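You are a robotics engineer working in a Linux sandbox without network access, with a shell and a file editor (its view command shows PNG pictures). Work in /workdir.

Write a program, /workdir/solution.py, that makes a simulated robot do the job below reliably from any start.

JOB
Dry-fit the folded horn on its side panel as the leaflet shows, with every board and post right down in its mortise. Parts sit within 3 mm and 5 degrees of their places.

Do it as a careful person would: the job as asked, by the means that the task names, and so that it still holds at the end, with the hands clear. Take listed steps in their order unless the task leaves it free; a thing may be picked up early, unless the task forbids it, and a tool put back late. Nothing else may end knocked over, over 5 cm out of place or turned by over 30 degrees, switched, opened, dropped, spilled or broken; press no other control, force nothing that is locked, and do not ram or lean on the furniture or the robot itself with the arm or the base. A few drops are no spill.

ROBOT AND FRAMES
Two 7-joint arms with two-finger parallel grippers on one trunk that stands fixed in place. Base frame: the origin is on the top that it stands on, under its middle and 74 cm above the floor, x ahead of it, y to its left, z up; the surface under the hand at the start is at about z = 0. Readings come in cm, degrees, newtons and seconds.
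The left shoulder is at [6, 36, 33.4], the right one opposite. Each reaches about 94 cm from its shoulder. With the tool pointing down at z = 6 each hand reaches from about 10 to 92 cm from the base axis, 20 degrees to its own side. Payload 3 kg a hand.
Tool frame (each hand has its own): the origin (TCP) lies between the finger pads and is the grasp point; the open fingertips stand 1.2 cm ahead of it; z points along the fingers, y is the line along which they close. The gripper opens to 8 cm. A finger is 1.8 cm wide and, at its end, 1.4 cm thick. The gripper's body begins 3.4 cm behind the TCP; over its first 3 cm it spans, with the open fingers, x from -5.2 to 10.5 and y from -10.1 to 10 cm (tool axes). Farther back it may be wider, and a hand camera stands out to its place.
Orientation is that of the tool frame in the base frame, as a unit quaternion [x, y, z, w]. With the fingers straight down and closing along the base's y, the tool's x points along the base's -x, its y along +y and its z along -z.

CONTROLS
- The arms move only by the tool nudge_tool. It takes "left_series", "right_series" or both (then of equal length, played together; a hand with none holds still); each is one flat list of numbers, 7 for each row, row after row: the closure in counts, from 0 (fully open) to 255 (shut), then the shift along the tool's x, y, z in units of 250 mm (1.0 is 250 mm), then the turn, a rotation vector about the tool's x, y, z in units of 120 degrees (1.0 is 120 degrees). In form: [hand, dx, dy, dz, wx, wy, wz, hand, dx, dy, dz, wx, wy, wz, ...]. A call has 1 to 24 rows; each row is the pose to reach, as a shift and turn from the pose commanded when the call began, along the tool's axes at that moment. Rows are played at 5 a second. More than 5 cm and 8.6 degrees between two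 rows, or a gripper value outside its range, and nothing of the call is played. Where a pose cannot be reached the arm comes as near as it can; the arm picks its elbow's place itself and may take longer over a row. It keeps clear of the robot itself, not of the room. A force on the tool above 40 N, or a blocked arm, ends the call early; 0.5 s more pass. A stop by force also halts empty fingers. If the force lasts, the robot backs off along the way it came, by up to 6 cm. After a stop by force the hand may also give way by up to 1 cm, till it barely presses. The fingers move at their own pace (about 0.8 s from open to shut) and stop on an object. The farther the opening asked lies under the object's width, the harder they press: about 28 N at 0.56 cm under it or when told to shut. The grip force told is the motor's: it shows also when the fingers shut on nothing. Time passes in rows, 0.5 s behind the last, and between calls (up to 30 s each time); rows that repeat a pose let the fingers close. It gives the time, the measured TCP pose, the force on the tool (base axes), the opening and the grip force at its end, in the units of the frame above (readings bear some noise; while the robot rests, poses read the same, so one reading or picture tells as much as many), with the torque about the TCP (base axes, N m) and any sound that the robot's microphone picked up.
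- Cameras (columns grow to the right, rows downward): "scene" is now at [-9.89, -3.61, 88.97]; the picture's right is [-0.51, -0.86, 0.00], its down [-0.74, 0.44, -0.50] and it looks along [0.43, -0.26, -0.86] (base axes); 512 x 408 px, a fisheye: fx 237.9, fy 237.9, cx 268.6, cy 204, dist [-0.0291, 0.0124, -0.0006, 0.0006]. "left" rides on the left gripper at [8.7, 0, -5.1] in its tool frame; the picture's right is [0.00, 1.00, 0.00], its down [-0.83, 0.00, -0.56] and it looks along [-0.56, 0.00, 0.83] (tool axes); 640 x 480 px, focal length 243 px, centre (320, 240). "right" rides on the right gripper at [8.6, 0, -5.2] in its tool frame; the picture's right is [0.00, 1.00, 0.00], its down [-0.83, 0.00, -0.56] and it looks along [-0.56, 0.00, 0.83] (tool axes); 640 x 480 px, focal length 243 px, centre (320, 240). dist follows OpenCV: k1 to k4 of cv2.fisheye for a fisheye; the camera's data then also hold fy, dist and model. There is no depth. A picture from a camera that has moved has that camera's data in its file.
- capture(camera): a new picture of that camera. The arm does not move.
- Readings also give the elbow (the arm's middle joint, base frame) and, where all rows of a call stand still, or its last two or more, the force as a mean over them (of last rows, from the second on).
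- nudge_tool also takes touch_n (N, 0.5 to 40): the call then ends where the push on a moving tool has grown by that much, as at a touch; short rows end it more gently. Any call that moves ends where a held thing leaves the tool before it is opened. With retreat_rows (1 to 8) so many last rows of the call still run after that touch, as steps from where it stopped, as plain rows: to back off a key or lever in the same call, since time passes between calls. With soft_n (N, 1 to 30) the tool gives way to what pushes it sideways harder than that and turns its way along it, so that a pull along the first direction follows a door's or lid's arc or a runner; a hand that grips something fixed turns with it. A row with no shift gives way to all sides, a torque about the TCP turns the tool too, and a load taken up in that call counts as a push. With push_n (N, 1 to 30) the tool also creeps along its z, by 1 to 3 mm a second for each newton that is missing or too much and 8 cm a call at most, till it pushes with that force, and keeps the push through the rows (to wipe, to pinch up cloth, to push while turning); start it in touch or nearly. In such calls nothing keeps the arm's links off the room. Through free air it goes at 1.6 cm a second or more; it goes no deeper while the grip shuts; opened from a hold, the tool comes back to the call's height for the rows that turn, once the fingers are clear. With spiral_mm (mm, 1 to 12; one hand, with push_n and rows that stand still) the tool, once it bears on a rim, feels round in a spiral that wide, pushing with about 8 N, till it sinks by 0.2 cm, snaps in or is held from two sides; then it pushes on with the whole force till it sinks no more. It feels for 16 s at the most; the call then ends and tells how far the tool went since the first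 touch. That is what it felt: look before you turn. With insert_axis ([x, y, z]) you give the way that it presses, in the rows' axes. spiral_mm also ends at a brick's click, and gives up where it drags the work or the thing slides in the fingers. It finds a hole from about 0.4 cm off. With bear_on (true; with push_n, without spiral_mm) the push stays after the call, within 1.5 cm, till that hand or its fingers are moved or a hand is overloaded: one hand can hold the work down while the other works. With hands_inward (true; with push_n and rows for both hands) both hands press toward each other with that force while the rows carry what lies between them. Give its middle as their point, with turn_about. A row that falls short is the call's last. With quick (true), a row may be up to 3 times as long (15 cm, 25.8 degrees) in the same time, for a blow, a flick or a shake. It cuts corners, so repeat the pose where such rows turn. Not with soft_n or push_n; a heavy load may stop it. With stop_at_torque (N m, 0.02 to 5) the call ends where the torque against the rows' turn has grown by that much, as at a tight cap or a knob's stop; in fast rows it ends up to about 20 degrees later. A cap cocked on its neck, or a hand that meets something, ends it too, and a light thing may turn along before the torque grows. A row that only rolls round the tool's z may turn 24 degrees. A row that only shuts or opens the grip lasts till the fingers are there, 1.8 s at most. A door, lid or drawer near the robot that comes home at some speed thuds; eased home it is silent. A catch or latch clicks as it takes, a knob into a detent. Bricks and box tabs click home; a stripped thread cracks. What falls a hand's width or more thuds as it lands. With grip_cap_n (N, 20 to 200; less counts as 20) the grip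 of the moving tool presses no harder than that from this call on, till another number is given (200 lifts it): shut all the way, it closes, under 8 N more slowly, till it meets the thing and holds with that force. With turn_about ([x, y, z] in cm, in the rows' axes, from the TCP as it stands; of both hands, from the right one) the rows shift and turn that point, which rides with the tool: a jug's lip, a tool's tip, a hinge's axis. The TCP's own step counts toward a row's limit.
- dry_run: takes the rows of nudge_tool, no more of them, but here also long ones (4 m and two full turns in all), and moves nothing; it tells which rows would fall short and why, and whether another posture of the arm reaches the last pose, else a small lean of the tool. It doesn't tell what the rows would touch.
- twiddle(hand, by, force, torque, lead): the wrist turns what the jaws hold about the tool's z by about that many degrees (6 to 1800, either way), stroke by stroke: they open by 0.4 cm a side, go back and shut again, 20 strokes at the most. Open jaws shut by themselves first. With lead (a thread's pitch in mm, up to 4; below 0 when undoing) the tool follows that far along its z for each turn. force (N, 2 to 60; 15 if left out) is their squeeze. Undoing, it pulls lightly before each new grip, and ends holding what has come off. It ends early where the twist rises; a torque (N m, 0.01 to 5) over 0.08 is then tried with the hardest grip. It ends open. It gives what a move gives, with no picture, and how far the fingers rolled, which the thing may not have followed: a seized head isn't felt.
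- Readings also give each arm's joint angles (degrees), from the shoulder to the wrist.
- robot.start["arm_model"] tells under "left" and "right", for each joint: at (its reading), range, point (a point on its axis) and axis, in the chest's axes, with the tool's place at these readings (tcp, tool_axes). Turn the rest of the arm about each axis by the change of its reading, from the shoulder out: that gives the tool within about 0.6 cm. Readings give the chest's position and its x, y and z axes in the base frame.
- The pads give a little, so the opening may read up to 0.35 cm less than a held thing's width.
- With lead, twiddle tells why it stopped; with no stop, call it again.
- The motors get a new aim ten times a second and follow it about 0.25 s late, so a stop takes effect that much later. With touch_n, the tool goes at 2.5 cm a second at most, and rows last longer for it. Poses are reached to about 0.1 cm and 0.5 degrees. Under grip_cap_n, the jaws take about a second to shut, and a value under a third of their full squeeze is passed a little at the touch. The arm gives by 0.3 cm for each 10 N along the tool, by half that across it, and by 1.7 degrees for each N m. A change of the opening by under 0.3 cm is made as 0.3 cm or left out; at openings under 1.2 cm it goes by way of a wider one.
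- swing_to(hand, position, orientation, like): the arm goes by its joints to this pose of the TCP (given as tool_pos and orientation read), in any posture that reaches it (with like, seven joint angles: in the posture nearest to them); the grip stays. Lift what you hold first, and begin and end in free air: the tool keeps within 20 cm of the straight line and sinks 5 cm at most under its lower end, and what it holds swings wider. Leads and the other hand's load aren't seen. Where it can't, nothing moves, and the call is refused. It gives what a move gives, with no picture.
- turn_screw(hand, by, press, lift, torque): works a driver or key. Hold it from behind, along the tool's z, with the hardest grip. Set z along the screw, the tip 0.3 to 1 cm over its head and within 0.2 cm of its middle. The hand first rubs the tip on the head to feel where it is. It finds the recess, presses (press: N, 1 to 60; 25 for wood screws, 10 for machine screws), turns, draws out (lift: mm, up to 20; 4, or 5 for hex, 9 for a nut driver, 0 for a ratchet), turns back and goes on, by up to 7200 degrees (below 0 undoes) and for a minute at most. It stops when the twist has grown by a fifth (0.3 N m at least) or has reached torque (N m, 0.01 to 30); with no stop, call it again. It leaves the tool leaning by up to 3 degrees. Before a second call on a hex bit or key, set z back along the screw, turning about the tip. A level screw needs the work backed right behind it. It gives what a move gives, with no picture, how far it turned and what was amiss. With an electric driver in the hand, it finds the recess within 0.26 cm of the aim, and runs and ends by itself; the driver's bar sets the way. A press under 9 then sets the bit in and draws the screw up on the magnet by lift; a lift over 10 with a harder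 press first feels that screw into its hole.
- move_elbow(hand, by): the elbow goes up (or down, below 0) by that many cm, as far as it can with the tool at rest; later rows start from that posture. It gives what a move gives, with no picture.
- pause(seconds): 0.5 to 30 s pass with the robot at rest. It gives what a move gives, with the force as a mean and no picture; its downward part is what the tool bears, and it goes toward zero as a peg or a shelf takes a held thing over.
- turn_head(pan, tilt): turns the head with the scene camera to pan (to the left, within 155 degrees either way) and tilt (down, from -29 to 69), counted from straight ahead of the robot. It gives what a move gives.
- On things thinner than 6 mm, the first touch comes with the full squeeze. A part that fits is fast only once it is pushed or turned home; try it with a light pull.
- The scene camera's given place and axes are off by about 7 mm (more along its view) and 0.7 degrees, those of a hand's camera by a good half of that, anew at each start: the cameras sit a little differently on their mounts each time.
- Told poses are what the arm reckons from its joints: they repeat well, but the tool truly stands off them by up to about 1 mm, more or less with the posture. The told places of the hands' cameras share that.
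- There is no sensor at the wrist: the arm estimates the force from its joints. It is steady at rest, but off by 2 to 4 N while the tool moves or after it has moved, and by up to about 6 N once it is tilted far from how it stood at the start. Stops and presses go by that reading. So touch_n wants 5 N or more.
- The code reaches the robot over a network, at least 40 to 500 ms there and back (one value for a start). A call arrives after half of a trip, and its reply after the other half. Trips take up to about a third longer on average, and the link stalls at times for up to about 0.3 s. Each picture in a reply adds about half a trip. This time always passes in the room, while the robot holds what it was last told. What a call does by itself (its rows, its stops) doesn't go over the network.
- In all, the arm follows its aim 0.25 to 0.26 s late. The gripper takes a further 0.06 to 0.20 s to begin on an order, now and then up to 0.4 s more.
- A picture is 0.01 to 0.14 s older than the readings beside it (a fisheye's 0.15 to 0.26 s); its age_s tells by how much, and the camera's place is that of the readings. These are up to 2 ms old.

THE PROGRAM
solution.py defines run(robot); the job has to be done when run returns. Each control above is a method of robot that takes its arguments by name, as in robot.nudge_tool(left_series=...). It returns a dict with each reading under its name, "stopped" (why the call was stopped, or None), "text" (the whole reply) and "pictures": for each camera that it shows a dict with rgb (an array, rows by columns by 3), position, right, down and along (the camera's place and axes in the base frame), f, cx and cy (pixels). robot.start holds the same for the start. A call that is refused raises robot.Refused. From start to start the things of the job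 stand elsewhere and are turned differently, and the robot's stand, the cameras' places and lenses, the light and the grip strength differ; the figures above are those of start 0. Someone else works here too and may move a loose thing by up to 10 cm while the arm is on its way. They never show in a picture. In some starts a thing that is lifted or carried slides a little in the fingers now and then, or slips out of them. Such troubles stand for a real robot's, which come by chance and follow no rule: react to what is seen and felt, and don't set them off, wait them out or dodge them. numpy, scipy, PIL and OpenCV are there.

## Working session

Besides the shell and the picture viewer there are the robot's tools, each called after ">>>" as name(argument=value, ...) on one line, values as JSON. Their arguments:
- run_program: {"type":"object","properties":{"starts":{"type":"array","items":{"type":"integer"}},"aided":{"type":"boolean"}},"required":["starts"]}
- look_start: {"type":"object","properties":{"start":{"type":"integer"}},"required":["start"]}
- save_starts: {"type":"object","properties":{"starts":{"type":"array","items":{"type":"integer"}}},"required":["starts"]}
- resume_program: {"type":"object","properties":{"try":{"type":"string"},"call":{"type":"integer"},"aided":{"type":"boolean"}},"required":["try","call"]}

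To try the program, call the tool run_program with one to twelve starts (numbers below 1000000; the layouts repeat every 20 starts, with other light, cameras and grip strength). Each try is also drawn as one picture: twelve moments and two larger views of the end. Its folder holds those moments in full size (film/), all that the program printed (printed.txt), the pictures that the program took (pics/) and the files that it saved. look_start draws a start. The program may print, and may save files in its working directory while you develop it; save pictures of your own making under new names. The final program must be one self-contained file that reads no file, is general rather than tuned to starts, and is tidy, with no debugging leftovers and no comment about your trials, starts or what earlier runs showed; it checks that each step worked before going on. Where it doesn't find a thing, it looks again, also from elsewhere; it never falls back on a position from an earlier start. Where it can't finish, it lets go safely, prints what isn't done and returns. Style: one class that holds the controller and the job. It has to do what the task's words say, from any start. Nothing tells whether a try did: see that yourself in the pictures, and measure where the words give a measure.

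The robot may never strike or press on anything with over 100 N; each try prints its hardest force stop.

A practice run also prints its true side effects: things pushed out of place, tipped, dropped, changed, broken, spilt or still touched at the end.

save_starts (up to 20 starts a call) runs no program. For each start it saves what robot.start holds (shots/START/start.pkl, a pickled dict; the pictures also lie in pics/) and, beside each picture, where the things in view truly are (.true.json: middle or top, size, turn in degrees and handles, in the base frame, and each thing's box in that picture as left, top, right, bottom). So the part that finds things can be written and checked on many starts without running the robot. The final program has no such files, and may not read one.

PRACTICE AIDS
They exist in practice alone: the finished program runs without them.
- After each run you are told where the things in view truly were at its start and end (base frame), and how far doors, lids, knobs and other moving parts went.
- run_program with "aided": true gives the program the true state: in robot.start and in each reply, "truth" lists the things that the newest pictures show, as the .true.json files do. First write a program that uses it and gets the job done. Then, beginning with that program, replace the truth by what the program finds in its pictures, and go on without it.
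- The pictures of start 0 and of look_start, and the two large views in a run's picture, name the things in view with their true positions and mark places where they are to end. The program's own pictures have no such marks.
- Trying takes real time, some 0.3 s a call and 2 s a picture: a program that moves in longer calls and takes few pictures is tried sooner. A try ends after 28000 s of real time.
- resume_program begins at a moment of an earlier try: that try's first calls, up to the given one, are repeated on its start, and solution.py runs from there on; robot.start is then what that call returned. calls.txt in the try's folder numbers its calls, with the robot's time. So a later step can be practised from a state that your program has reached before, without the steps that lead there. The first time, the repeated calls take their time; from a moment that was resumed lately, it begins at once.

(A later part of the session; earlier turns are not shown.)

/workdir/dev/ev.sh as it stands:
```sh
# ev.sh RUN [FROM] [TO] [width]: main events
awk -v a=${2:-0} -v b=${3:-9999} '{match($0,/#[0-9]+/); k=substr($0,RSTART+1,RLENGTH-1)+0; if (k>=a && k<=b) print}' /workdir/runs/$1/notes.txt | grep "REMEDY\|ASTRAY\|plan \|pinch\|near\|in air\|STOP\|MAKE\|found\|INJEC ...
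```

```bash
cd /workdir/dev; sed -n 1280,1700p sol.py
```

```text
        hand, way, in_rack = load.hand, 1, self.in_rack(seat)
        seat, roomy = self.panel[hand] @ seat, in_rack and load.part.name != "post"
        for along, across in sorted(TRIALS, key=lambda trial: roomy and trial[0] != 0 and trial[1] == 0):
            aim = seat @ frame(way * along, across)
            self.move(hand, [raised(aim @ inv(load.pose), TENON + 0.3)], step=0.3, rest=2)
            lag = 0.7 * numbers(inv(aim) @ self.tool(hand) @ load.pose)
            tool = aim @ frame(-lag[0], -lag[1], 0, -lag[3]) @ inv(load.pose)
            self.move(hand, [raised(tool, TENON + 0.15)])
            self.move(hand, [raised(tool, -0.45)], step=0.15, rest=3, touch_n=22)
            pitch = self.check_load()
            height = (inv(seat) @ self.tool(hand) @ load.pose)[2, 3]
            self.note("insert", way * along, across, numbers(inv(seat) @ self.tool(hand) @ load.pose), self.reading[hand + "_wrist_force"])
            if height < (0.4 if in_rack else 0.22):
                return height
            if (along, across) == TRIALS[0] and pitch < 0:
                way = -1
            self.move(hand, [raised(self.tool(hand), TENON + 0.5)], step=0.3)
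            self.check_load()
            if abs(load.swing) > 5 and not in_rack and not load.part.stray:
                break
        return None

    def withdraw(self, hand, opening, way=(0, 0, 1)):
        """Open the fingers where they are and draw them clear."""
        self.move(hand, [self.tool(hand)])
        self.grip(hand, opening)
        if self.load and self.load.hand == hand:
            self.load = None
        self.move(hand, [raised(self.aim[hand], 4.5, way)], step=0.6, rest=0)
        self.move(hand, [aloft(raised(self.aim[hand], 3, way))], rest=0)

    def put(self, plan):
        """Set the held part into the plan's slot or mortise and see that it stands; one that won't go in is put back."""
        part, hand = self.load.part, plan.hand
        self.note("plan", part.name, hand, plan.how)
        height = self.insert(self.bring(plan.seat))
        if height is None and (part.stray or self.insert(self.bring(part.pose)) is None):
            self.move(hand, [raised(self.aim[hand], -2 * TENON)], step=0.15, touch_n=10)
        self.withdraw(hand, plan.openings[1 if height is not None or part.stray else 0])
        if height is None:
            raise Astray
        in_rack = self.in_rack(plan.seat)
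        part.pose, part.stray = raised(plan.seat, min(height, 0.0) * in_rack), False
        part.seat = None if in_rack else self.open_steps()[0]
        if np.abs(numbers(inv(part.pose) @ self.inspect(part, hand, plan.turn))[:3]).max() > 0.45:
            raise Astray

    # ---------------------------------------------------------------- strays

    def untried(self, part, how):
        """Whether this way of handling a part has not yet been tried often enough where it lies."""
        return sum(how == other and norm((pose - part.pose)[:3] @ MIDDLE[:, 3]) < 0.8 for other, pose in self.tried) < self.patience

    def targets(self, part):
        """Where a stray part can go: its mortise if its turn has come, or a rack."""
        step = self.open_steps()[0]
        return [self.seat_pose(step)] * (STEPS[step][0] == part.name) + self.slots_for(part.name)

    def carry(self, part, plan):
        self.take(part, plan)
        self.put(plan)

    def carries(self, part):
        """Ways to carry off a stray part that can be gripped by its top as it stands."""
        if lean(part.pose) < 50 and (part.name == "post" or part.pose[2, 1] < 0.08):
            for target in self.targets(part):
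                for plan in itertools.islice(self.plans(part, part.pose, target), 12):
                    how = "take", plan.hand, plan.turn, round(plan.grasp[0, 3] / 2)
                    if self.untried(part, how):
                        yield how, functools.partial(self.carry, part, plan)

    def pinches(self, part, pose):
        """Ways to pinch a part that lies at this pose by its edges, and to hold it up for the other hand."""
        name, spots = part.name, []
        tips = 0.1 - self.girth(name) / 2
        if name == "post":
            spots = [(frame(0, 0, 1.9, roll) @ frame(y=tips, roll=-90) @ frame(z=0.9 * np.sin(np.radians(abs(roll))), yaw=90), 2 * POST_RADIUS, 180)
                     for roll in (0, 20, -20)]
        else:
            spots = [(frame(end * (LENGTHS[name] / 2 - 0.85), tips, HEIGHT / 2, roll=-90), HEIGHT - 2 * TENON, turn)
                     for end in (1, -1) for turn in (0, 180)]
            if LENGTHS[name] < FULL_OPENING:
                spots.append((frame(0, tips, 1.9, roll=-90) @ frame(yaw=90), LENGTHS[name], 180))
        if not self.free_above(part, pose):
            return
        hands = sorted(HANDS, key=lambda hand: self.polar(hand, (self.panel[hand] @ pose)[:3, 3])[0])
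        for flip, tilt, (spot, width, turn) in itertools.product((0, 180), (0, 12, -12, 24, -24), spots):
            lying, opening = turned(pose, 0, 0, 0, 0, flip), min(FULL_OPENING, width + 1.0)
            grasp = spot @ frame(pitch=tilt) @ frame(z=1.2 + 0.9 * np.tan(np.radians(abs(tilt))), yaw=turn) @ DOWN
            for hand in hands if self.gripper_fits(part, lying @ grasp, opening, 0.35) else ():
                tool = self.panel[hand] @ lying @ grasp
                for x, y in itertools.product((16, 11, 21), (10, 0)) if self.reachable(hand, tool) and self.reachable(hand, aloft(tool)) else ():
                    air = frame(self.panel[hand][0, 3] + x, y, HAND_OVER_HEIGHT, 180 * (hand == "right"), 0, 45) @ inv(MIDDLE)
                    if self.reachable(hand, air @ grasp) and self.can_carry(hand, tool, air @ grasp, apply(inv(grasp), self.corners(name))):
                        yield SimpleNamespace(hand=hand, lying=lying, grasp=grasp, width=width, opening=opening,
                                              air=inv(self.panel[hand]) @ air, end=part.opening * (-1 if flip else 1))

    def handover(self, part, pose, pinch, hold):
        """A way for the other hand to take a part that is held up at this pose by this grasp, and to set it down; or None."""
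        hand, giver = self.other(pinch.hand), KDTree(apply(hold, np.vstack([BODY, self.fingers(pinch.width)])))

        def apart(grasp):
            taker = apply(grasp, np.vstack([BODY[::3], self.fingers(self.girth(part.name) + 2)]))
            return giver.query(taker, distance_upper_bound=1.9)[0].min() > 1.9

        def allowed(grasp):
            return apart(grasp) and self.reachable(hand, self.panel[hand] @ pose @ raised(grasp, 10))

        turns, offsets = self.grips(part.name)
        if not any(apart(self.grasp_pose(turn, offset, 0, GRIP_DEPTHS[-1])) for turn in turns for offset in (offsets[0], offsets[-1])):
            return None
        plans = (next(self.plans(part, pose, target, [hand], allowed), None) for target in self.targets(part))
        return next(filter(None, plans), None)

    def passes(self, part, pose=None):
        """Ways to pinch a lying part up with one hand and pass it to the other, which sets it down upright."""
        pose = part.pose if pose is None else pose
        for pinch in self.pinches(part, pose) if lean(pose) > 50 else ():
            how = "pinch", pinch.hand, *np.round((pinch.lying @ pinch.grasp)[:2, 3] / 3), *np.round((pinch.lying @ pinch.grasp)[:2, 0])
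            known, part.opening = part.opening, pinch.end
            feasible = self.untried(part, how) and self.handover(part, pinch.air, pinch, pinch.grasp)
            part.opening = known
            if feasible:
                yield how, functools.partial(self.pass_on, part, pinch)

    def pass_on(self, part, pinch):
        """Pinch a part up, take it with the other hand and set it down; if that hand can't take it, it is laid down again."""
        self.pinch_up(part, pinch)
        plan = self.handover(part, part.pose, pinch, inv(self.load.pose))
        plan = plan and self.sight_pinched(plan) and self.handover(part, part.pose, pinch, inv(self.load.pose))
        if not (plan and self.take_over(part, pinch, plan)):
            self.park(self.other(pinch.hand))
            self.lay_down(part, pinch)
            raise Astray
        self.put(plan)

    def pinch_up(self, part, pinch):
        hand = pinch.hand
        self.note("pinch", part.name, hand, numbers(pinch.lying @ pinch.grasp @ DOWN))
        self.engage(hand)
        self.opening[hand], part.pose, part.opening = FULL_OPENING, pinch.lying, pinch.end
        x, y, z = (part.pose @ pinch.grasp)[:3, 3]
        yaw = numbers(part.pose @ pinch.grasp @ DOWN)[3]
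        poses = [self.viewpoint(hand, *apply(frame(x, y, yaw=yaw), (0, aside, 0))[:2], max(z + 10, 13), yaw, 10) for aside in (4, -4, 0)]
        views = [self.look(hand) for pose in poses if pose is not None and self.travel(hand, pose)]
        spread = (0.3, 0.01, 0.3, 0, 0, 1) if part.name == "post" else (0.3, 0.3, 0.3, 1.5, 1.5, 2)
        pose, share = self.locate(part, views, spread) if views else (part.pose, 0)
        self.note("near", numbers(inv(part.pose) @ pose), share)
        if share < 0.45:
            raise Astray
        part.pose = pinch.lying = pose
        tool, up = self.panel[hand] @ pose @ pinch.grasp, (self.panel[hand] @ pose)[:3, 1]
        self.opening[hand] = pinch.opening
        above = raised(tool, self.girth(part.name) + 0.7, up)
        self.travel(hand, at_height(above, self.aim[hand][2, 3]))
        if self.move(hand, [above], step=0.5, rest=2, touch_n=10):
            tool = frame(*0.7 * (self.aim[hand] - self.tool(hand))[:3, 3]) @ tool
            self.move(hand, [raised(tool, self.girth(part.name) + 0.3, up)])
            self.move(hand, [raised(tool, -0.35, up)], step=0.2, rest=2, touch_n=8)
        short = (self.tool(hand) - tool)[:3, 3] @ up
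        if short < 0.45:
            self.move(hand, [self.tool(hand)])
            self.grip(hand, 0.0)
        self.note("pinched", short, self.width(hand))
        if short >= 0.45 or not self.holds(hand, pinch.width):
            self.withdraw(hand, pinch.opening)
            raise Astray
        along = (inv(self.tool(hand)) @ self.panel[hand] @ pose @ pinch.grasp)[0, 3]
        held = frame(along, 0, max(short, 0)) @ inv(pinch.grasp)
        self.load = SimpleNamespace(part=part, hand=hand, pose=held)
        self.move(hand, [raised(self.aim[hand], 8)], step=0.6)
        if self.holds(hand, pinch.width):
            self.swing_over(self.panel[hand] @ pinch.air @ inv(held))
        part.pose = self.held_pose()
        if not self.holds(hand, pinch.width):
            self.load = None
            raise Astray

    def swing_over(self, goal):
        """Carry the pinched part high enough for its far end to sag."""
        load = self.load
        self.travel(load.hand, goal, CARRY_HEIGHT + LENGTHS[load.part.name] / 2, apply(load.pose, self.corners(load.part.name)), 3.0)

    def sight_pinched(self, plan):
        """Bring the other hand over the pinched part and see how far it sags about the pads; tell whether it was seen."""
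        load, hand = self.load, plan.hand
        name, giver = load.part.name, self.held_pose() @ inv(load.pose)
        self.opening[hand], self.parked[hand] = self.girth(name) + 2, False
        self.travel(hand, self.panel[hand] @ load.part.pose @ raised(plan.grasp, 10))
        view, steps = self.look(hand), int(LENGTHS[name] ** 2 / 45)

        def shifted(p):
            return frame(*p[:3], 0, p[3]) @ load.pose

        fits = [self.fit([view], lambda p: [inv(giver @ shifted(p)) @ view.eye], functools.partial(self.part_edges, name),
                         (0.15, 0.15, 0.15, 1 + steps), (8, 5, 3, 2), np.array([0, 0, 0, 3.0 * step]), 1.2) for step in range(-steps, steps + 1)]
        change, share = max(fits, key=lambda fit: fit[1] - 0.002 * abs(fit[0][3]))
        self.note("in air", change, share)
        load.pose = shifted(change)
        load.part.pose = self.held_pose()
        return share > 0.3

    def take_over(self, part, pinch, plan):
        """Grip the part that the other hand holds up, and take that hand away; tell whether that worked."""
        hand, giver = plan.hand, pinch.hand
        plan.openings[0] = self.opening[hand]
        if not (self.travel(hand, self.panel[hand] @ part.pose @ raised(plan.grasp, 10)) and self.close_in(part, plan)):
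            return False
        self.withdraw(giver, pinch.opening, -self.tool(giver)[:3, 2])
        self.move(giver, [raised(self.aim[giver], 12, (0, np.sign(self.arms[giver].shoulder[1]), 0))])
        self.park(giver)
        self.take_up(part, plan)
        return True

    def lay_down(self, part, pinch):
        hand = pinch.hand
        tool = self.panel[hand] @ pinch.lying @ pinch.grasp
        self.swing_over(raised(tool, 8 + LENGTHS[part.name] / 2))
        self.move(hand, [raised(tool, 1.5)], step=0.5, touch_n=10)
        self.move(hand, [tool], step=0.2, touch_n=8)
        self.withdraw(hand, pinch.opening)

    def tippings(self, part):
        """Ways to straddle the top of a leaning board and tip it up about its foot."""
        x, y, z, yaw, pitch, roll = numbers(part.pose)
        if part.name == "post" or not 4.5 < roll < 50:
            return
        opening = (THICKNESS + 1.2 * np.sin(np.radians(roll))) / np.cos(np.radians(roll)) + 0.9
        upright, reach = frame(x, y, z - THICKNESS / 2 * np.sin(np.radians(roll)), yaw, pitch), LENGTHS[part.name] / 2 - 0.5
        for offset, turn in itertools.product(sorted(np.linspace(-reach, reach, 15), key=abs), (0, 180)):
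            grasp, how = self.grasp_pose(turn, offset, 0, TENON * (abs(offset) > reach - 1.5)), ("tip", round(abs(offset) / 3))
            point = grasp[:3, 3] - (0, 0, 0.5)
            tools = [frame(*apply(frame(x, y, z, yaw, pitch, roll * share), point) - apply(upright, point)) @ upright @ grasp
                     for share in (1, 0.67, 0.33)] + [upright @ grasp]
            if self.untried(part, how) and all(self.gripper_fits(part, tool, opening) for tool in tools):
                for hand in sorted(HANDS, key=self.parked.get):
                    if all(self.reachable(hand, self.panel[hand] @ tool) for tool in (tools[0], tools[-1], raised(tools[0], 10))):
                        yield how, functools.partial(self.tip_up, hand, [self.panel[hand] @ tool for tool in tools], opening)

    def tip_up(self, hand, tools, opening):
        self.engage(hand)
        self.opening[hand] = opening
        if (self.travel(hand, raised(tools[0], 3), CARRY_HEIGHT) and self.move(hand, tools[:1], step=0.4, touch_n=10)
                and self.move(hand, tools[1:] + [raised(tools[-1], -0.5)], step=0.25, rest=3, touch_n=12)):
            self.grip(hand, 0.0)
            self.move(hand, [raised(tools[-1], -0.75)], step=0.1, rest=2, touch_n=8)
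        self.withdraw(hand, opening)

    def drags(self, part):
        """Ways to draw a lying board with the fingertips to where it can be pinched."""
        if part.name == "post" or lean(part.pose) < 50 or not self.free_above(part, part.pose):
            return
        middle, bulk = part.pose @ MIDDLE, self.bulk(part.name, 0.45)
        points, yaw = apply(part.pose, bulk), numbers(middle)[3]
        rim = points[np.isin(bulk[:, 2], (0.45, HEIGHT - 0.45))]

        def flat(shift):
            height = self.ground(points + shift).max() + THICKNESS / 2
            return frame(*(middle[:3, 3] + shift)[:2], height, yaw, 0, 90) @ inv(MIDDLE)

        for distance, bearing in itertools.product((2, 4, 6, 8, 11, 14, 18), range(0, 360, 45)):
            way = frame(yaw=bearing)[:3, 0]
            steps, lead = [way * step for step in range(1, distance + 1)], rim[(rim - middle[:3, 3]) @ way > 0]
            hows = [("drag", bearing, trailing) for trailing in (True, False) if self.untried(part, ("drag", bearing, trailing))]
            if (hows and not any(self.hits(points + step + (0, 0, 0.5), 0.1, part) or self.intrusion(points + step) > max(1, self.intrusion(points))
                                 or (self.ground(lead + step) > np.maximum(lead[:, 2] + 0.3, self.ground(lead))).any() for step in steps)
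                    and all(next(self.passes(part, flat(way * (distance + miss))), None) for miss in (0.4, -0.6))):
                for how in hows:
                    for hand, tool in self.presses(part, (part.pose, flat(steps[-1] / 2), flat(steps[-1])), way * how[2]):
                        yield how, functools.partial(self.drag, hand, tool, self.panel[hand][:3, :3] @ steps[-1])

    def presses(self, part, poses, way):
        """Hands and poses whose fingertips can follow a lying board through these poses.

        They bear on its middle or, if a way is given, as far behind as it is backed, so that its front edge doesn't catch.
        """
        middle, reach = part.pose @ MIDDLE, LENGTHS[part.name] / 2 - SHOULDER
        spots = np.array([(x, THICKNESS / 2, z) for x in np.linspace(-reach, reach, 5) for z in np.arange(-3.2, 3.3, 0.4)])
        floors = self.ground(apply(middle, spots) - 0.3 * way)
        costs = norm(spots, axis=1) + 1.5 * spots @ middle[:3, :3].T @ way + 20 * way.any() * (floors < floors.max() - 0.35)
        for spot, tilt, turn in itertools.product(spots[costs.argsort()[:30]], (0, 15), range(0, 360, 45)):
            tools = [frame(*apply(pose @ MIDDLE, spot), turn, tilt) @ frame(z=1.5) @ DOWN for pose in poses]
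            for hand in sorted(HANDS, key=self.parked.get) if all(self.gripper_fits(part, tool, 0.0) for tool in tools) else ():
                if all(self.reachable(hand, self.panel[hand] @ tool) for tool in tools + [raised(tools[0], 15)]):
                    yield hand, self.panel[hand] @ tools[0]

    def drag(self, hand, start, shift):
        self.engage(hand)
        self.opening[hand] = 0.0
        if self.travel(hand, raised(start, 9), CARRY_HEIGHT) and self.move(hand, [raised(start, 1.0)], step=0.5, rest=2, touch_n=10):
            for _ in range(2):
                self.move(hand, [raised(start, -2.5)], step=0.16, touch_n=7)
            self.move(hand, [raised(self.tool(hand), -0.3)])
            self.move(hand, [frame(*shift) @ self.aim[hand]], step=1.2)
        self.withdraw(hand, 0.0)

    def remedy(self, strays):
        """The least tried thing that brings one of the strays nearer to its place: the part, a name for it and the deed."""
        for self.patience, ways, part in itertools.product((1, 2, 3), (self.carries, self.passes, self.tippings, self.drags), strays):
            for how, deed in ways(part):
                return part, how, deed
        return None

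    def clearing(self, strays, standing, slots_for):
        """The moves of the first few of these parts to slots, after which a stray can be handled; none if they don't help."""
        places, moves, helps = [(part.pose, part.seat) for part in standing], [], False
        for part in standing:
            plan = next((plan for slot in slots_for(part) for plan in self.plans(part, part.pose, slot)), None)
            if plan:
                moves.append((part, plan))
                part.pose, part.seat = plan.seat, None
                helps = bool(self.remedy(strays))
            if helps or part.seat is not None:
                break
        for part, place in zip(standing, places):
            part.pose, part.seat = place
        return moves * helps

    def make_room(self, strays):
        """Move standing parts that keep the hands from a stray: those beside it in the racks, the last fitted ones, or both."""
        around = KDTree(np.vstack([apply(stray.pose, self.corners(stray.name))[:, :2] for stray in strays]))

        def distance(part, pose):
            return around.query(apply(pose, self.corners(part.name))[:, :2])[0].min()

        def far_slots(part):
            return [slot for slot in sorted(self.slots_for(part.name), key=lambda slot: -min(distance(part, slot), 9))
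                    if part.seat is not None or distance(part, slot) > distance(part, part.pose) + 3]

        racked = [part for part in self.parts if part.seat is None and not part.stray and distance(part, part.pose) < 9]
        racked.sort(key=lambda part: distance(part, part.pose))
        seated = sorted((part for part in self.parts if part.seat is not None), key=lambda part: -part.seat)
        moves = (self.clearing(strays, racked, far_slots) or self.clearing(strays, seated, lambda part: self.slots_for(part.name))
                 or self.clearing(strays, racked + seated, far_slots))
        for part, plan in moves:
            self.note("MAKE ROOM", part.name)
            self.carry(part, plan)
        return bool(moves)

    # ---------------------------------------------------------------- the job

    def do_step(self):
        """Take the next step's part from its rack to its mortise, if there is a way."""
        step = self.open_steps()[0]
        for part in self.parts:
            if part.name == STEPS[step][0] == "baffle" and not part.stray:
                self.face_baffle(part)
        part, plans = self.itinerary(step) or (None, [])
        for plan in plans:
            self.carry(part, plan)
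        return bool(plans)

    def tidy(self):
        """Do one thing that brings a stray part nearer to its place, if there is one."""
        strays = sorted((part for part in self.parts if part.stray), key=lambda part: (part.doubtful, -(part.pose @ MIDDLE)[2, 3]))
        remedy = self.remedy(strays)
        if not remedy:
            return bool(strays) and self.make_room(strays)
        part, how, deed = remedy
        self.note("REMEDY", part.name, how)
        self.tried.append((how, part.pose))
        deed()
        return True

    def survey(self, stations=STATIONS, x=0.0):
        """Take stock, with a second look if a part has gone out of sight or seems to stand only a little off."""
        known = len(self.parts)
        self.take_stock(stations[0], x)
        if len(self.parts) < known or any(part.stray and lean(part.pose) < 4.5 for part in self.parts):
            self.take_stock(stations[1], x)

    def assemble(self):
        """Go through the steps, and take stock after each mishap and at the end."""
        further_looks = [(STATIONS[::-1], 0.0), (STATIONS, -8.0), (STATIONS, 8.0), (STATIONS[::-1], 0.0)]
        self.survey()
        for _ in range(MOST_MOVES):
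            if not self.open_steps():
                return
            try:
                if self.tidy():
                    self.survey()
                elif not (self.missing() and further_looks) and self.do_step():
                    if not self.open_steps():
                        self.survey()
                elif further_looks:
                    self.survey(*further_looks.pop(0))
                else:
                    break
            except Astray:
                self.note("ASTRAY")
                for hand in HANDS:
                    if not self.parked[hand]:
                        self.move(hand, [aloft(self.aim[hand])], step=1.0, touch_n=12)
                self.survey()
        raise Unfinished("no way was found to go on" + "".join(f", the {name} is not in sight" for name in self.missing()))

    def let_go(self):
        """Set down whatever is still held, and take both hands away."""
        if self.load:
            hand = self.load.hand
            self.move(hand, [at_height(self.aim[hand], 2.0)], step=0.5, touch_n=8)
            self.withdraw(hand, min(FULL_OPENING, self.width(hand) + 2 * FINGER_GAPS[-1]))
        for hand in HANDS:
            self.park(hand)

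    def run(self):
        try:
            rough = self.find_panel()
            for hand in sorted(HANDS, key=self.parked.get):
                self.calibrate(hand, rough)
            self.assemble()
            print("All boards and posts are down in their mortises.")
        except (Unfinished, self.robot.Refused) as trouble:
            print(f"Stopped: {trouble}. Not fitted: {', '.join(STEPS[step][0] for step in self.open_steps())}.")
        self.let_go()


def run(robot):
    HornFitter(robot).run()
```

>>> resume_program(try="035_start76", call=424, aided=true)

```text
start 76: the program ran to its end; ended at 2627 s after 1098 calls; force stops 2, the hardest at 43 N; side effects: none; picture: runs/040_start76/film.png
truly, at the start (base frame, cm): spine board middle [39.0, 16.4, 5.0], turned 0.0 degrees; long divider middle [39.0, 9.2, 5.0], turned 0.0 degrees; medium divider middle [39.0, -43.2, 5.0], turned 0.0 degrees; short divider middle [34.0, -39.6, 5.0], turned 0.0 degrees; deflector board middle [34.0, 5.6, 5.0], turned 0.0 degrees; baffle board middle [39.0, -46.8, 5.0], turned 0.0 degrees; end board middle [39.0, 12.8, 5.0], turned 0.0 degrees; end board middle [39.0, -50.4, 5.0], turned 0.0 degrees; beech brace post middle [46.0, 5.6, 5.0], turned 90.0 degrees; beech brace post middle [46.0, -39.6, 5.0], turned 90.0 degrees; leaflet middle [64.3, -21.1, 13.3], turned -90.0 degrees; ceramic resistor middle [47.5, 31.0, 1.5], turned -90.0 degrees; red capacitor middle [47.6, 39.0, 2.5], turned -90.0 degrees; mortised side panel middle [39.0, -17.0, 0.8], turned -90.0 degrees; leaflet middle [63.9, 62.0, 13.3], turned -90.0 degrees
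truly, at the end (base frame, cm): spine board middle [48.8, -16.9, 5.3], turned 90.0 degrees; long divider middle [37.9, -11.0, 5.3], turned 0.0 degrees; medium divider middle [41.3, -14.9, 5.3], turned 5.0 degrees; short divider middle [35.4, -20.6, 5.3], turned 5.0 degrees; deflector board middle [45.0, -27.1, 5.3], turned 45.0 degrees; baffle board middle [39.1, -46.8, 5.0], turned -180.0 degrees; end board middle [39.0, 12.8, 5.0], turned 0.0 degrees; end board middle [39.0, -50.4, 5.0], turned 0.0 degrees; beech brace post middle [42.5, -7.1, 5.3], turned 91.0 degrees; beech brace post middle [42.2, 0.6, 0.9], turned 114.0 degrees; crossover board middle [39.0, 62.0, 2.7], turned -90.0 degrees; leaflet middle [63.9, 62.0, 13.3], turned -90.0 degrees; yellow capacitor middle [41.9, 39.0, 2.2], turned -90.0 degrees
Stopped no way was found to go on
```

```bash
cd /workdir/dev; ./ev.sh 040_start76 2>&1 | cut -c1-220 | tail -90
```

```text
[#86] found short divider [ -3.55 0.35 1.25 -178.68 0.44 77.49] 0.97
[#86] found medium divider [ 2.07 5.56 1.53 -177.94 0.25 75.42] 0.96
[#86] found long divider [ -1.18 9.08 1.56 -179.66 0.03 76.05] 0.79
[#86] found post [ 3.81 16.84 1.21 -86.24 87.99 179.81] 0.71
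[#86] REMEDY short divider ('drag', 180, True)
[#86] STOP left drag row 10 (left hand): touch
[#86] STOP left drag row 4 (left hand): touch
[#97] found short divider [ -9.71 0.16 0.83 -175.99 15.26 90.9 ] 0.96
[#97] found deflector [ 4.29 -7.16 0.56 -152.41 0.18 90.27] 0.95
[#97] found medium divider [ 1.99 5.66 1.55 2.89 -0.7 104.56] 0.87
[#97] found long divider [ -1.29 9.16 1.5 -179.47 0.27 76.46] 0.93
[#97] found post [ 3.82 15.89 1.2 -84.6 85.41 -178.1 ] 0.91
[#97] REMEDY short divider ('drag', 180, True)
[#97] STOP right drag row 11 (right hand): touch
[#97] STOP right drag row 4 (right hand): touch
[#108] found deflector [ 4.25 -7.15 0.52 -152.61 -0.14 90.1 ] 0.98
[#108] found short divider [ -10.48 0.16 0.57 -174.47 0.5 89.72] 0.93
[#108] found medium divider [ 1.97 5.71 1.58 2.91 -0.34 104.92] 0.92
[#108] found long divider [ -1.27 9.21 1.52 -179.56 -0.07 76.19] 0.96
[#108] found post [ 3.75 16.87 1.29 95.41 89.51 1.07] 0.73
[#108] REMEDY short divider ('pinch', 'left', (-5.0), (-0.0), (-1.0), (-0.0))
[#108] pinch short divider left [-15.37 -0.32 1.37 5.53 -0.5 0.28]
[#111] near [-0.05 -0.08 -0.08 0.55 0.03 0.23] 0.92
[#111] pinched -0.39 7.41
[#112] in air [ 0.14 0.08 -0.35 -0.38] 0.94
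[#113] plan short divider right (0, 0, (3.5), 0, 2.7)
[#128] found deflector [ 4.27 -7.17 0.44 -152.65 0.29 90.23] 0.95
[#128] found medium divider [ 1.99 5.71 1.53 -177.36 0.66 75.41] 0.92
[#128] found long divider [ -1.29 9.23 1.55 -179.78 -0.2 75.79] 0.89
[#128] found post [ 3.83 15.93 1.27 -83.67 85.45 -176.7 ] 0.88
[#128] REMEDY medium divider ('pinch', 'right', (-1.0), (2.0), (-1.0), (-0.0))
[#128] pinch medium divider right [-4.15 5.22 2.28 2.64 -0.66 14.59]
[#131] near [-0.05 0.01 0.02 -0.04 0.2 0.02] 0.94
[#131] pinched 0.44 7.38
[#132] in air [ 0.14 0. -0.1 0.09] 0.84
[#133] plan medium divider left (0, 0, (2.5), 0, 2.7)
[#148] found deflector [ 4.29 -7.16 0.53 -152.37 0.05 89.91] 0.98
[#148] found long divider [ -1.29 9.24 1.45 179.62 2.62 79.97] 0.97
[#148] found post [ 3.86 15.94 1.12 -89.39 86.94 -2.91] 0.89
[#148] REMEDY long divider ('pinch', 'right', (-3.0), (3.0), (-1.0), (0.0))
[#148] pinch long divider right [-8.67 9.14 1.95 -0.38 -2.62 10.03]
[#151] near [-0.1 -0. 0.06 0.04 -0.11 0.07] 0.93
[#151] pinched 0.33 7.41
[#152] in air [ 0.16 -0.06 0. 2.68] 0.68
[#153] plan long divider left (0, 180, (1.5), 0, 2.7)
[#168] found deflector [ 4.28 -7.15 0.54 -152.54 0.04 89.73] 0.96
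[#168] found post [ 4.02 16.21 0.58 -84.23 71.92 1.41] 0.92
[#168] MAKE ROOM post
[#170] plan post left (240, 0, 0, 0, 2.7)
[#185] found deflector [ 4.31 -7.14 0.48 -152.53 0.3 90.55] 0.95
[#185] found post [ 4.04 16.25 0.62 -175.74 0.01 108.12] 0.88
[#185] REMEDY deflector ('drag', 225, True)
[#185] STOP right drag row 9 (right hand): touch
[#185] STOP right drag row 3 (right hand): touch
[#196] found post [ 4.06 16.24 0.63 -175.53 -0.07 107.87] 0.92
[#196] found deflector [ 0.07 -11.33 0.5 27.26 -0.35 90. ] 0.95
[#196] REMEDY deflector ('pinch', 'left', (-0.0), (-3.0), (-0.0), (1.0))
[#196] pinch deflector left [ -1.19 -8.9 1.51 -62.82 -12. 0.35]
[#199] near [ 0.02 -0.06 -0. -0.44 -0.11 -0.2 ] 0.97
[#199] pinched -0.07 7.48
[#200] in air [-0.07 0.13 0.01 -0.23] 0.92
[#201] plan deflector right (0, 0, (0.5), 0, 2.7)
[#216] found post [ 4.06 16.22 0.64 -82.08 72.04 3.48] 0.88
[#216] MAKE ROOM post
[#218] plan post right (60, 0, 0, 0, 2.7)
[#222] MAKE ROOM deflector
[#224] plan deflector right (0, 0, (0.0), 0, 1.9)
[#228] MAKE ROOM medium divider
[#230] plan medium divider left (180, 180, (0.0), 0, 1.9)
[#234] MAKE ROOM long divider
[#236] plan long divider left (180, 0, (0.0), 0, 2.7)
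[#251] found post [ 4.01 16.2 0.6 -175.75 0. 108.33] 0.92
[#251] REMEDY post ('pinch', 'right', (1.0), (5.0), (0.0), (-1.0))
[#251] pinch post right [ 3.89 13.84 2.23 98.36 7.01 -19.09]
[#254] near [-0.15 0.01 0.01 -0. 0.29 -0.03] 0.87
[#254] pinched 0.1 1.63
[#255] in air [0.07 0.25 0.2 4.07] 0.71
[#256] plan post left (180, 240, 0, 0, 2.7)
[#256] STOP left fly row 5 (left hand): the held thing left the tool
[#256] ASTRAY
[#267] found post [ 3.24 17.31 -0.35 -155.67 89.17 -0.46] 0.87
[#269] plan long divider right (180, 180, (0.0), 0, 2.7)
[#275] plan medium divider right (180, 180, (0.0), 0, 1.9)
[#281] plan short divider right (180, 180, (-3.0), 0, 2.7)
[#287] plan deflector right (0, 0, (0.0), 0, 1.9)
[#293] plan post right (300, 0, 0, 0, 2.7)
[#309] found post [ 3.21 17.61 -0.41 -65.38 -0. 89.95] 0.9
[#320] found post [ 3.13 17.56 -0.31 24.07 89.96 -0.8 ] 0.86
[#331] found post [ 3.21 17.61 -0.35 -65.3 0. 89.82] 0.91
[#343] found post [ 3.22 17.62 -0.32 25.26 89.49 0.69] 0.89
```

View /workdir/runs/040_start76/film.png

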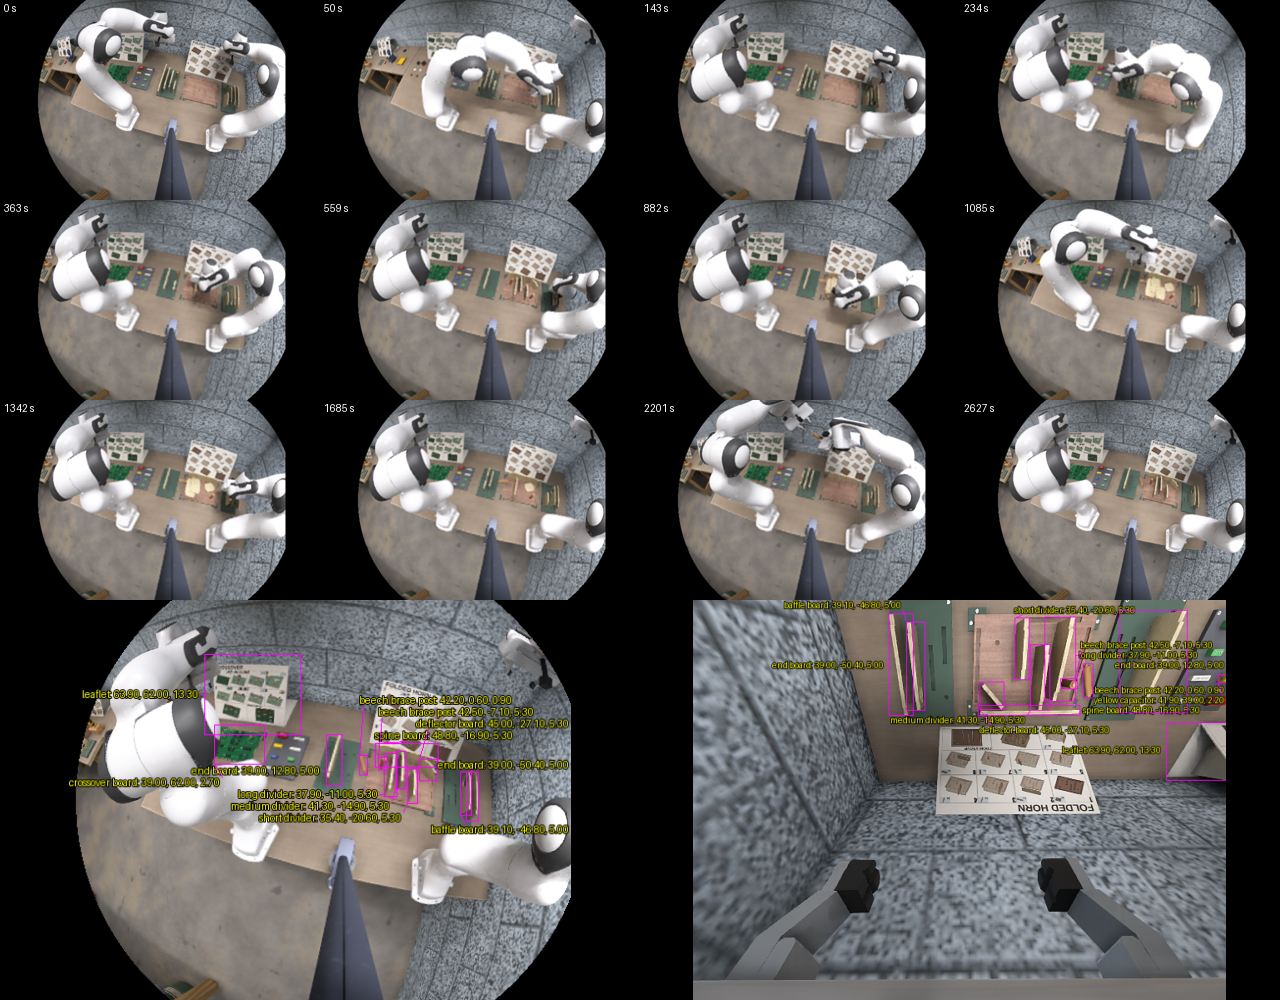

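```bash
cd /workdir/dev; cat edlib.py; cat t_room.py; cat res.py; cat xa.py; cat ev.sh; cat wrap.py
```

```text
s=open('/workdir/dev/sol.py').read()
def rep(a,b,n=1):
    global s
    assert s.count(a)==n,(s.count(a),a)
    s=s.replace(a,b)
def between(a,b,new):
    global s
    i=s.index(a); k=s.index(b,i)
    s=s[:i]+new+s[k:]
def done():
    compile(s,'sol','exec'); open('/workdir/dev/sol.py','w').write(s); print('edited')
"""t_room.py RUN K : what tidy would do in the state logged at picture K"""
import sys,time
from rp import *
r=Run(sys.argv[1]); j=r.j; k=int(sys.argv[2])
j.parts=[Part(**p) for p in (parts_of(r.log[k]) if k>0 else r.d['parts'])]; j.slots=[Part(n,p) for n,p in r.log[k]['slots']]
def carry(part,plan): print('  carry',part.name,plan.hand,numbers(plan.seat).round(1)); part.pose,part.seat=plan.seat,None
j.carry=carry; strays=[p for p in j.parts if p.stray]; print([(p.name,numbers(p.pose@MIDDLE).round(1)) for p in strays])
t=time.time(); rem=j.remedy(strays); print(rem and rem[1],round(time.time()-t))
if not rem:
    print(j.make_room(strays),round(time.time()-t)); rem=j.remedy(strays); print(rem and rem[1])
if rem: print([a if isinstance(a,str) else (numbers(inv(j.panel[rem[2].args[0]])@a@DOWN) if a.shape==(4,4) else a).round(1) for a in rem[2].args] if rem[1][0]=='drag' else '')
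"""res.py RUN K SCRIPT : solution.py that resumes RUN at its picture K and runs SCRIPT's go(job)."""
import sys,pickle,base64,numpy as np
from old import parts_of,slots_of
run,k,script=sys.argv[1],int(sys.argv[2]),sys.argv[3]
d=pickle.load(open(f'/workdir/runs/{run}/log.pkl','rb')); e=d['log'][k-1]
calls=[l.split() for l in open(f'/workdir/runs/{run}/calls.txt')]
caps=[int(c[0]) for c in calls if c[-1]=='capture']
call=caps[len(caps)-len(d['log'])+k-1]
st=dict(start={k:v for k,v in d['start'].items() if k!='truth'},mount=d['mount'],panel=d['panel'],parts=parts_of(e),hand=e['hand'],aim=e['aim'],width=e['width'],
        slots=e['slots'] if 'step' not in e else slots_of(d))
s=open('sol.py').read(); s=s[:s.index('\n\ndef run(robot):')]
s+=open('wrap.py').read()
s+=f"\n\nimport base64\nSTATE=pickle.loads(base64.b64decode({base64.b64encode(pickle.dumps(st))!r}))\n"+open(script).read()
open('/workdir/solution.py','w').write(s); print('call',call)
def go(job):
    try:
        job.assemble(); print("DONE")
    except (Unfinished, job.robot.Refused) as trouble:
        print("Stopped", trouble)
    job.let_go()
# ev.sh RUN [FROM] [TO] [width]: main events
awk -v a=${2:-0} -v b=${3:-9999} '{match($0,/#[0-9]+/); k=substr($0,RSTART+1,RLENGTH-1)+0; if (k>=a && k<=b) print}' /workdir/runs/$1/notes.txt | grep "REMEDY\|ASTRAY\|plan \|pinch\|near\|in air\|STOP\|MAKE\|found\|INJECT \|SLID" | grep -v "STOP.*\(insert\|pinch_up\).*as much as was asked" | sed 's/np.float64//g; s/stopped in row/row/; s/the force on the tool changed by as much as was asked.*/touch/; s/; the commanded.*//; s/, approached as far.*//; s/ (hand on some.*//; s/^\[[0-9]*s /[/' | tr -s ' ' | cut -c1-${4:-110} | uniq -c | sed 's/^ *1 //; s/^ *//'


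import pickle, sys
np.set_printoptions(suppress=True, precision=2, linewidth=200)
DROPS = {}
TRUE = {"spine board": "spine", "deflector board": "deflector", "baffle board": "baffle", "beech brace post": "post"}


class Slippery:
    """Opens the fingers for a moment after so many rows, as a slip would."""
    def __init__(self, robot):
        self.inner, self.left = robot, None

    def __getattr__(self, name):
        return getattr(self.inner, name)

    def nudge_tool(self, **args):
        key = next(k for k in args if k.endswith("_series"))
        rows = np.reshape(args[key], (-1, 7)).astype(float)
        if self.left is None or self.left >= len(rows):
            self.left = self.left and self.left - len(rows)
            return self.inner.nudge_tool(**args)
        k, self.left = self.left, None
        rows = np.vstack([rows, rows[-1:], rows[-1:]])[:min(24, k + 2)]
        rows[k:, 0] = self.wide
        self.inner.nudge_tool(**{key: [int(v) if i % 7 == 0 else float(v) for i, v in enumerate(rows.ravel())]})
        self.inner.pause(seconds=0.5)
        return dict(self.inner.nudge_tool(**{key: [255, 0, 0, 0, 0, 0, 0] * 4}), stopped="INJECTED DROP")


class Practice(HornFitter):
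    def bring(self, seat):
        part = self.load.part
        self.brought += not part.stray
        if DROPS and not part.stray and self.drops < DROPS["most"] and (
                self.brought == self.nth if "nth" in DROPS else self.dice.random() < DROPS.get(part.name, DROPS.get("any", 0))):
            self.drops += 1
            self.robot.left, self.robot.wide = int(self.dice.integers(*DROPS.get('rows', (3, 20)))), round(255 * (1 - (self.girth(part.name) + 0.5) / 8))
            self.note("INJECT", part.name, self.robot.left)
        try:
            return super().bring(seat)
        finally:
            if DROPS:
                self.robot.left = None

    def __init__(self, robot):
        self.log, self.count, self.lines, self.worst = [], 0, [], 0
        self.first = {k: v for k, v in robot.start.items() if k != "pictures"}
        self.dice, self.drops = np.random.default_rng(int(robot.start["pictures"]["left"]["rgb"].sum()) if DROPS else 0), 0
        robot = Slippery(robot) if DROPS else robot
        self.brought, self.nth = 0, int(self.dice.integers(*DROPS.get("nth", (1, 11))))
        if "STATE" not in globals():
            return super().__init__(robot)
        self.first = STATE["start"]
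        fake = dict(position=(0, 0, 0), right=(1, 0, 0), down=(0, 1, 0), along=(0, 0, 1))
        super().__init__(SimpleNamespace(start=dict(STATE["start"], pictures=dict(left=fake, right=fake))))
        self.robot = robot
        self.reading = robot.pause(seconds=0.5)
        self.mount, self.panel = STATE["mount"], STATE["panel"]
        self.parts = [Part(**p) for p in STATE["parts"]]
        self.slots = [SimpleNamespace(name=n, pose=p) for n, p in STATE["slots"]]
        self.aim = {hand: self.tool(hand) for hand in HANDS}
        self.aim[STATE["hand"]] = STATE["aim"]
        self.opening = {hand: self.width(hand) for hand in HANDS}
        self.parked = {hand: hand != STATE["hand"] for hand in HANDS}

    def note(self, *items):
        line = f"[{self.reading['t']:.0f}s #{self.count}] " + " ".join(str(round(float(i), 2) if isinstance(i, (float, np.floating)) else i) for i in items)
        self.lines.append(line.replace("np.float64", ""))

    def play(self, hand, rows, **options):
        t = self.reading["t"]
        done = super().play(hand, rows, **options)
        if sys._getframe(2).f_code.co_name == "bring" and sys._getframe(1).f_code.co_name == "cruise":
            self.note("carry", len(rows), "rows", self.reading["t"] - t, "s")
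        joints = self.reading[hand + "_joint angles"]
        if (hand in self.panel and apply(inv(self.panel[hand]), self.reading[hand + "_elbow"])[1] < -34.5) or "JOINTS" in globals():
            self.note("joints", hand, sys._getframe(2).f_code.co_name, np.array(joints), np.array(self.reading[hand + "_elbow"]))
        if sys._getframe(2).f_code.co_name in ("drag", "withdraw") and (not done or sys._getframe(2).f_code.co_name == "drag"):
            self.note("   dragging", options, numbers(inv(self.panel[hand]) @ self.tool(hand) @ DOWN), np.array(self.reading[hand + "_wrist_force"]), np.array(self.reading[hand + "_moment"]))
        if not done:
            self.note("STOP", hand, sys._getframe(2).f_code.co_name, (self.reading["stopped"] or [l for l in self.reading["text"].split("\n") if "reach" in l][0])[:150])
        if "heard" in self.reading["text"]:
            self.note("SOUND", [l for l in self.reading["text"].split("\n") if "heard" in l])
        return done

    def tuck(self, hand):
        before, aim, t = np.array(self.reading[hand + "_joint angles"]), self.aim[hand], self.reading["t"]
        super().tuck(hand)
        if self.reading["t"] > t and (abs(before[2]) > 40 or abs(self.reading[hand + "_joint angles"][2]) > 15 or self.reading["stopped"]):
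            self.note("tuck", hand, before, np.array(self.reading[hand + "_joint angles"]), twist(inv(aim) @ self.aim[hand]), self.reading["t"] - t, self.reading["stopped"])

    def look(self, hand):
        reply = self.robot.capture(camera=hand)
        picture = reply["pictures"][hand]
        truth = reply.get("truth", [])
        self.count += 1
        self.log.append(dict(hand=hand, picture={k: v for k, v in picture.items() if k != "rgb"}, width=self.width(hand), truth=truth,
                             mount=self.mount[hand], panel=self.panel.get(hand), by=sys._getframe(1).f_code.co_name,
                             parts=[dict(vars(p)) for p in self.parts], slots=[(s.name, s.pose) for s in self.slots], aim=self.aim[hand], tool=self.tool(hand),
                             load=self.load and (self.load.part.name, self.load.pose, getattr(self.load, "seen", None))))
        if self.load and truth and self.load.hand == hand:
            want = self.tool(hand) @ self.load.pose @ frame(z=HEIGHT / 2)
            near = [t for t in truth if TRUE.get(t["name"], t["name"]) == self.load.part.name]
            if near:
                t = min(near, key=lambda t: norm(t["centre"] - want[:3, 3]))
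                self.note("   truth", apply(inv(want), t["centre"]), t["tilt"])
        return self.view_of(hand, picture)

    def check_load(self):
        before = self.load.pose
        pitch = super().check_load()
        change = numbers(inv(before) @ self.load.pose)
        if np.abs(change).max() > 0.01:
            self.note("SLID" if abs(change[2]) > 0.4 else "moved", self.load.part.name, change)
        return pitch


def run(robot):
    job = Practice(robot)
    try:
        go(job) if "STATE" in globals() else job.run()
    except Exception:
        import traceback
        print(traceback.format_exc()[-900:])
    finally:
        open("notes.txt", "w").write("\n".join(job.lines))
        for line in [l for l in job.lines if any(k in l for k in ("reach", "blocked", "INJECT "))][:4]:
            print(line[:100])
        pickle.dump(dict(log=job.log, start=job.first, mount=job.mount, panel=job.panel,
                         parts=[dict(vars(p)) for p in job.parts]), open("log.pkl", "wb"))
```

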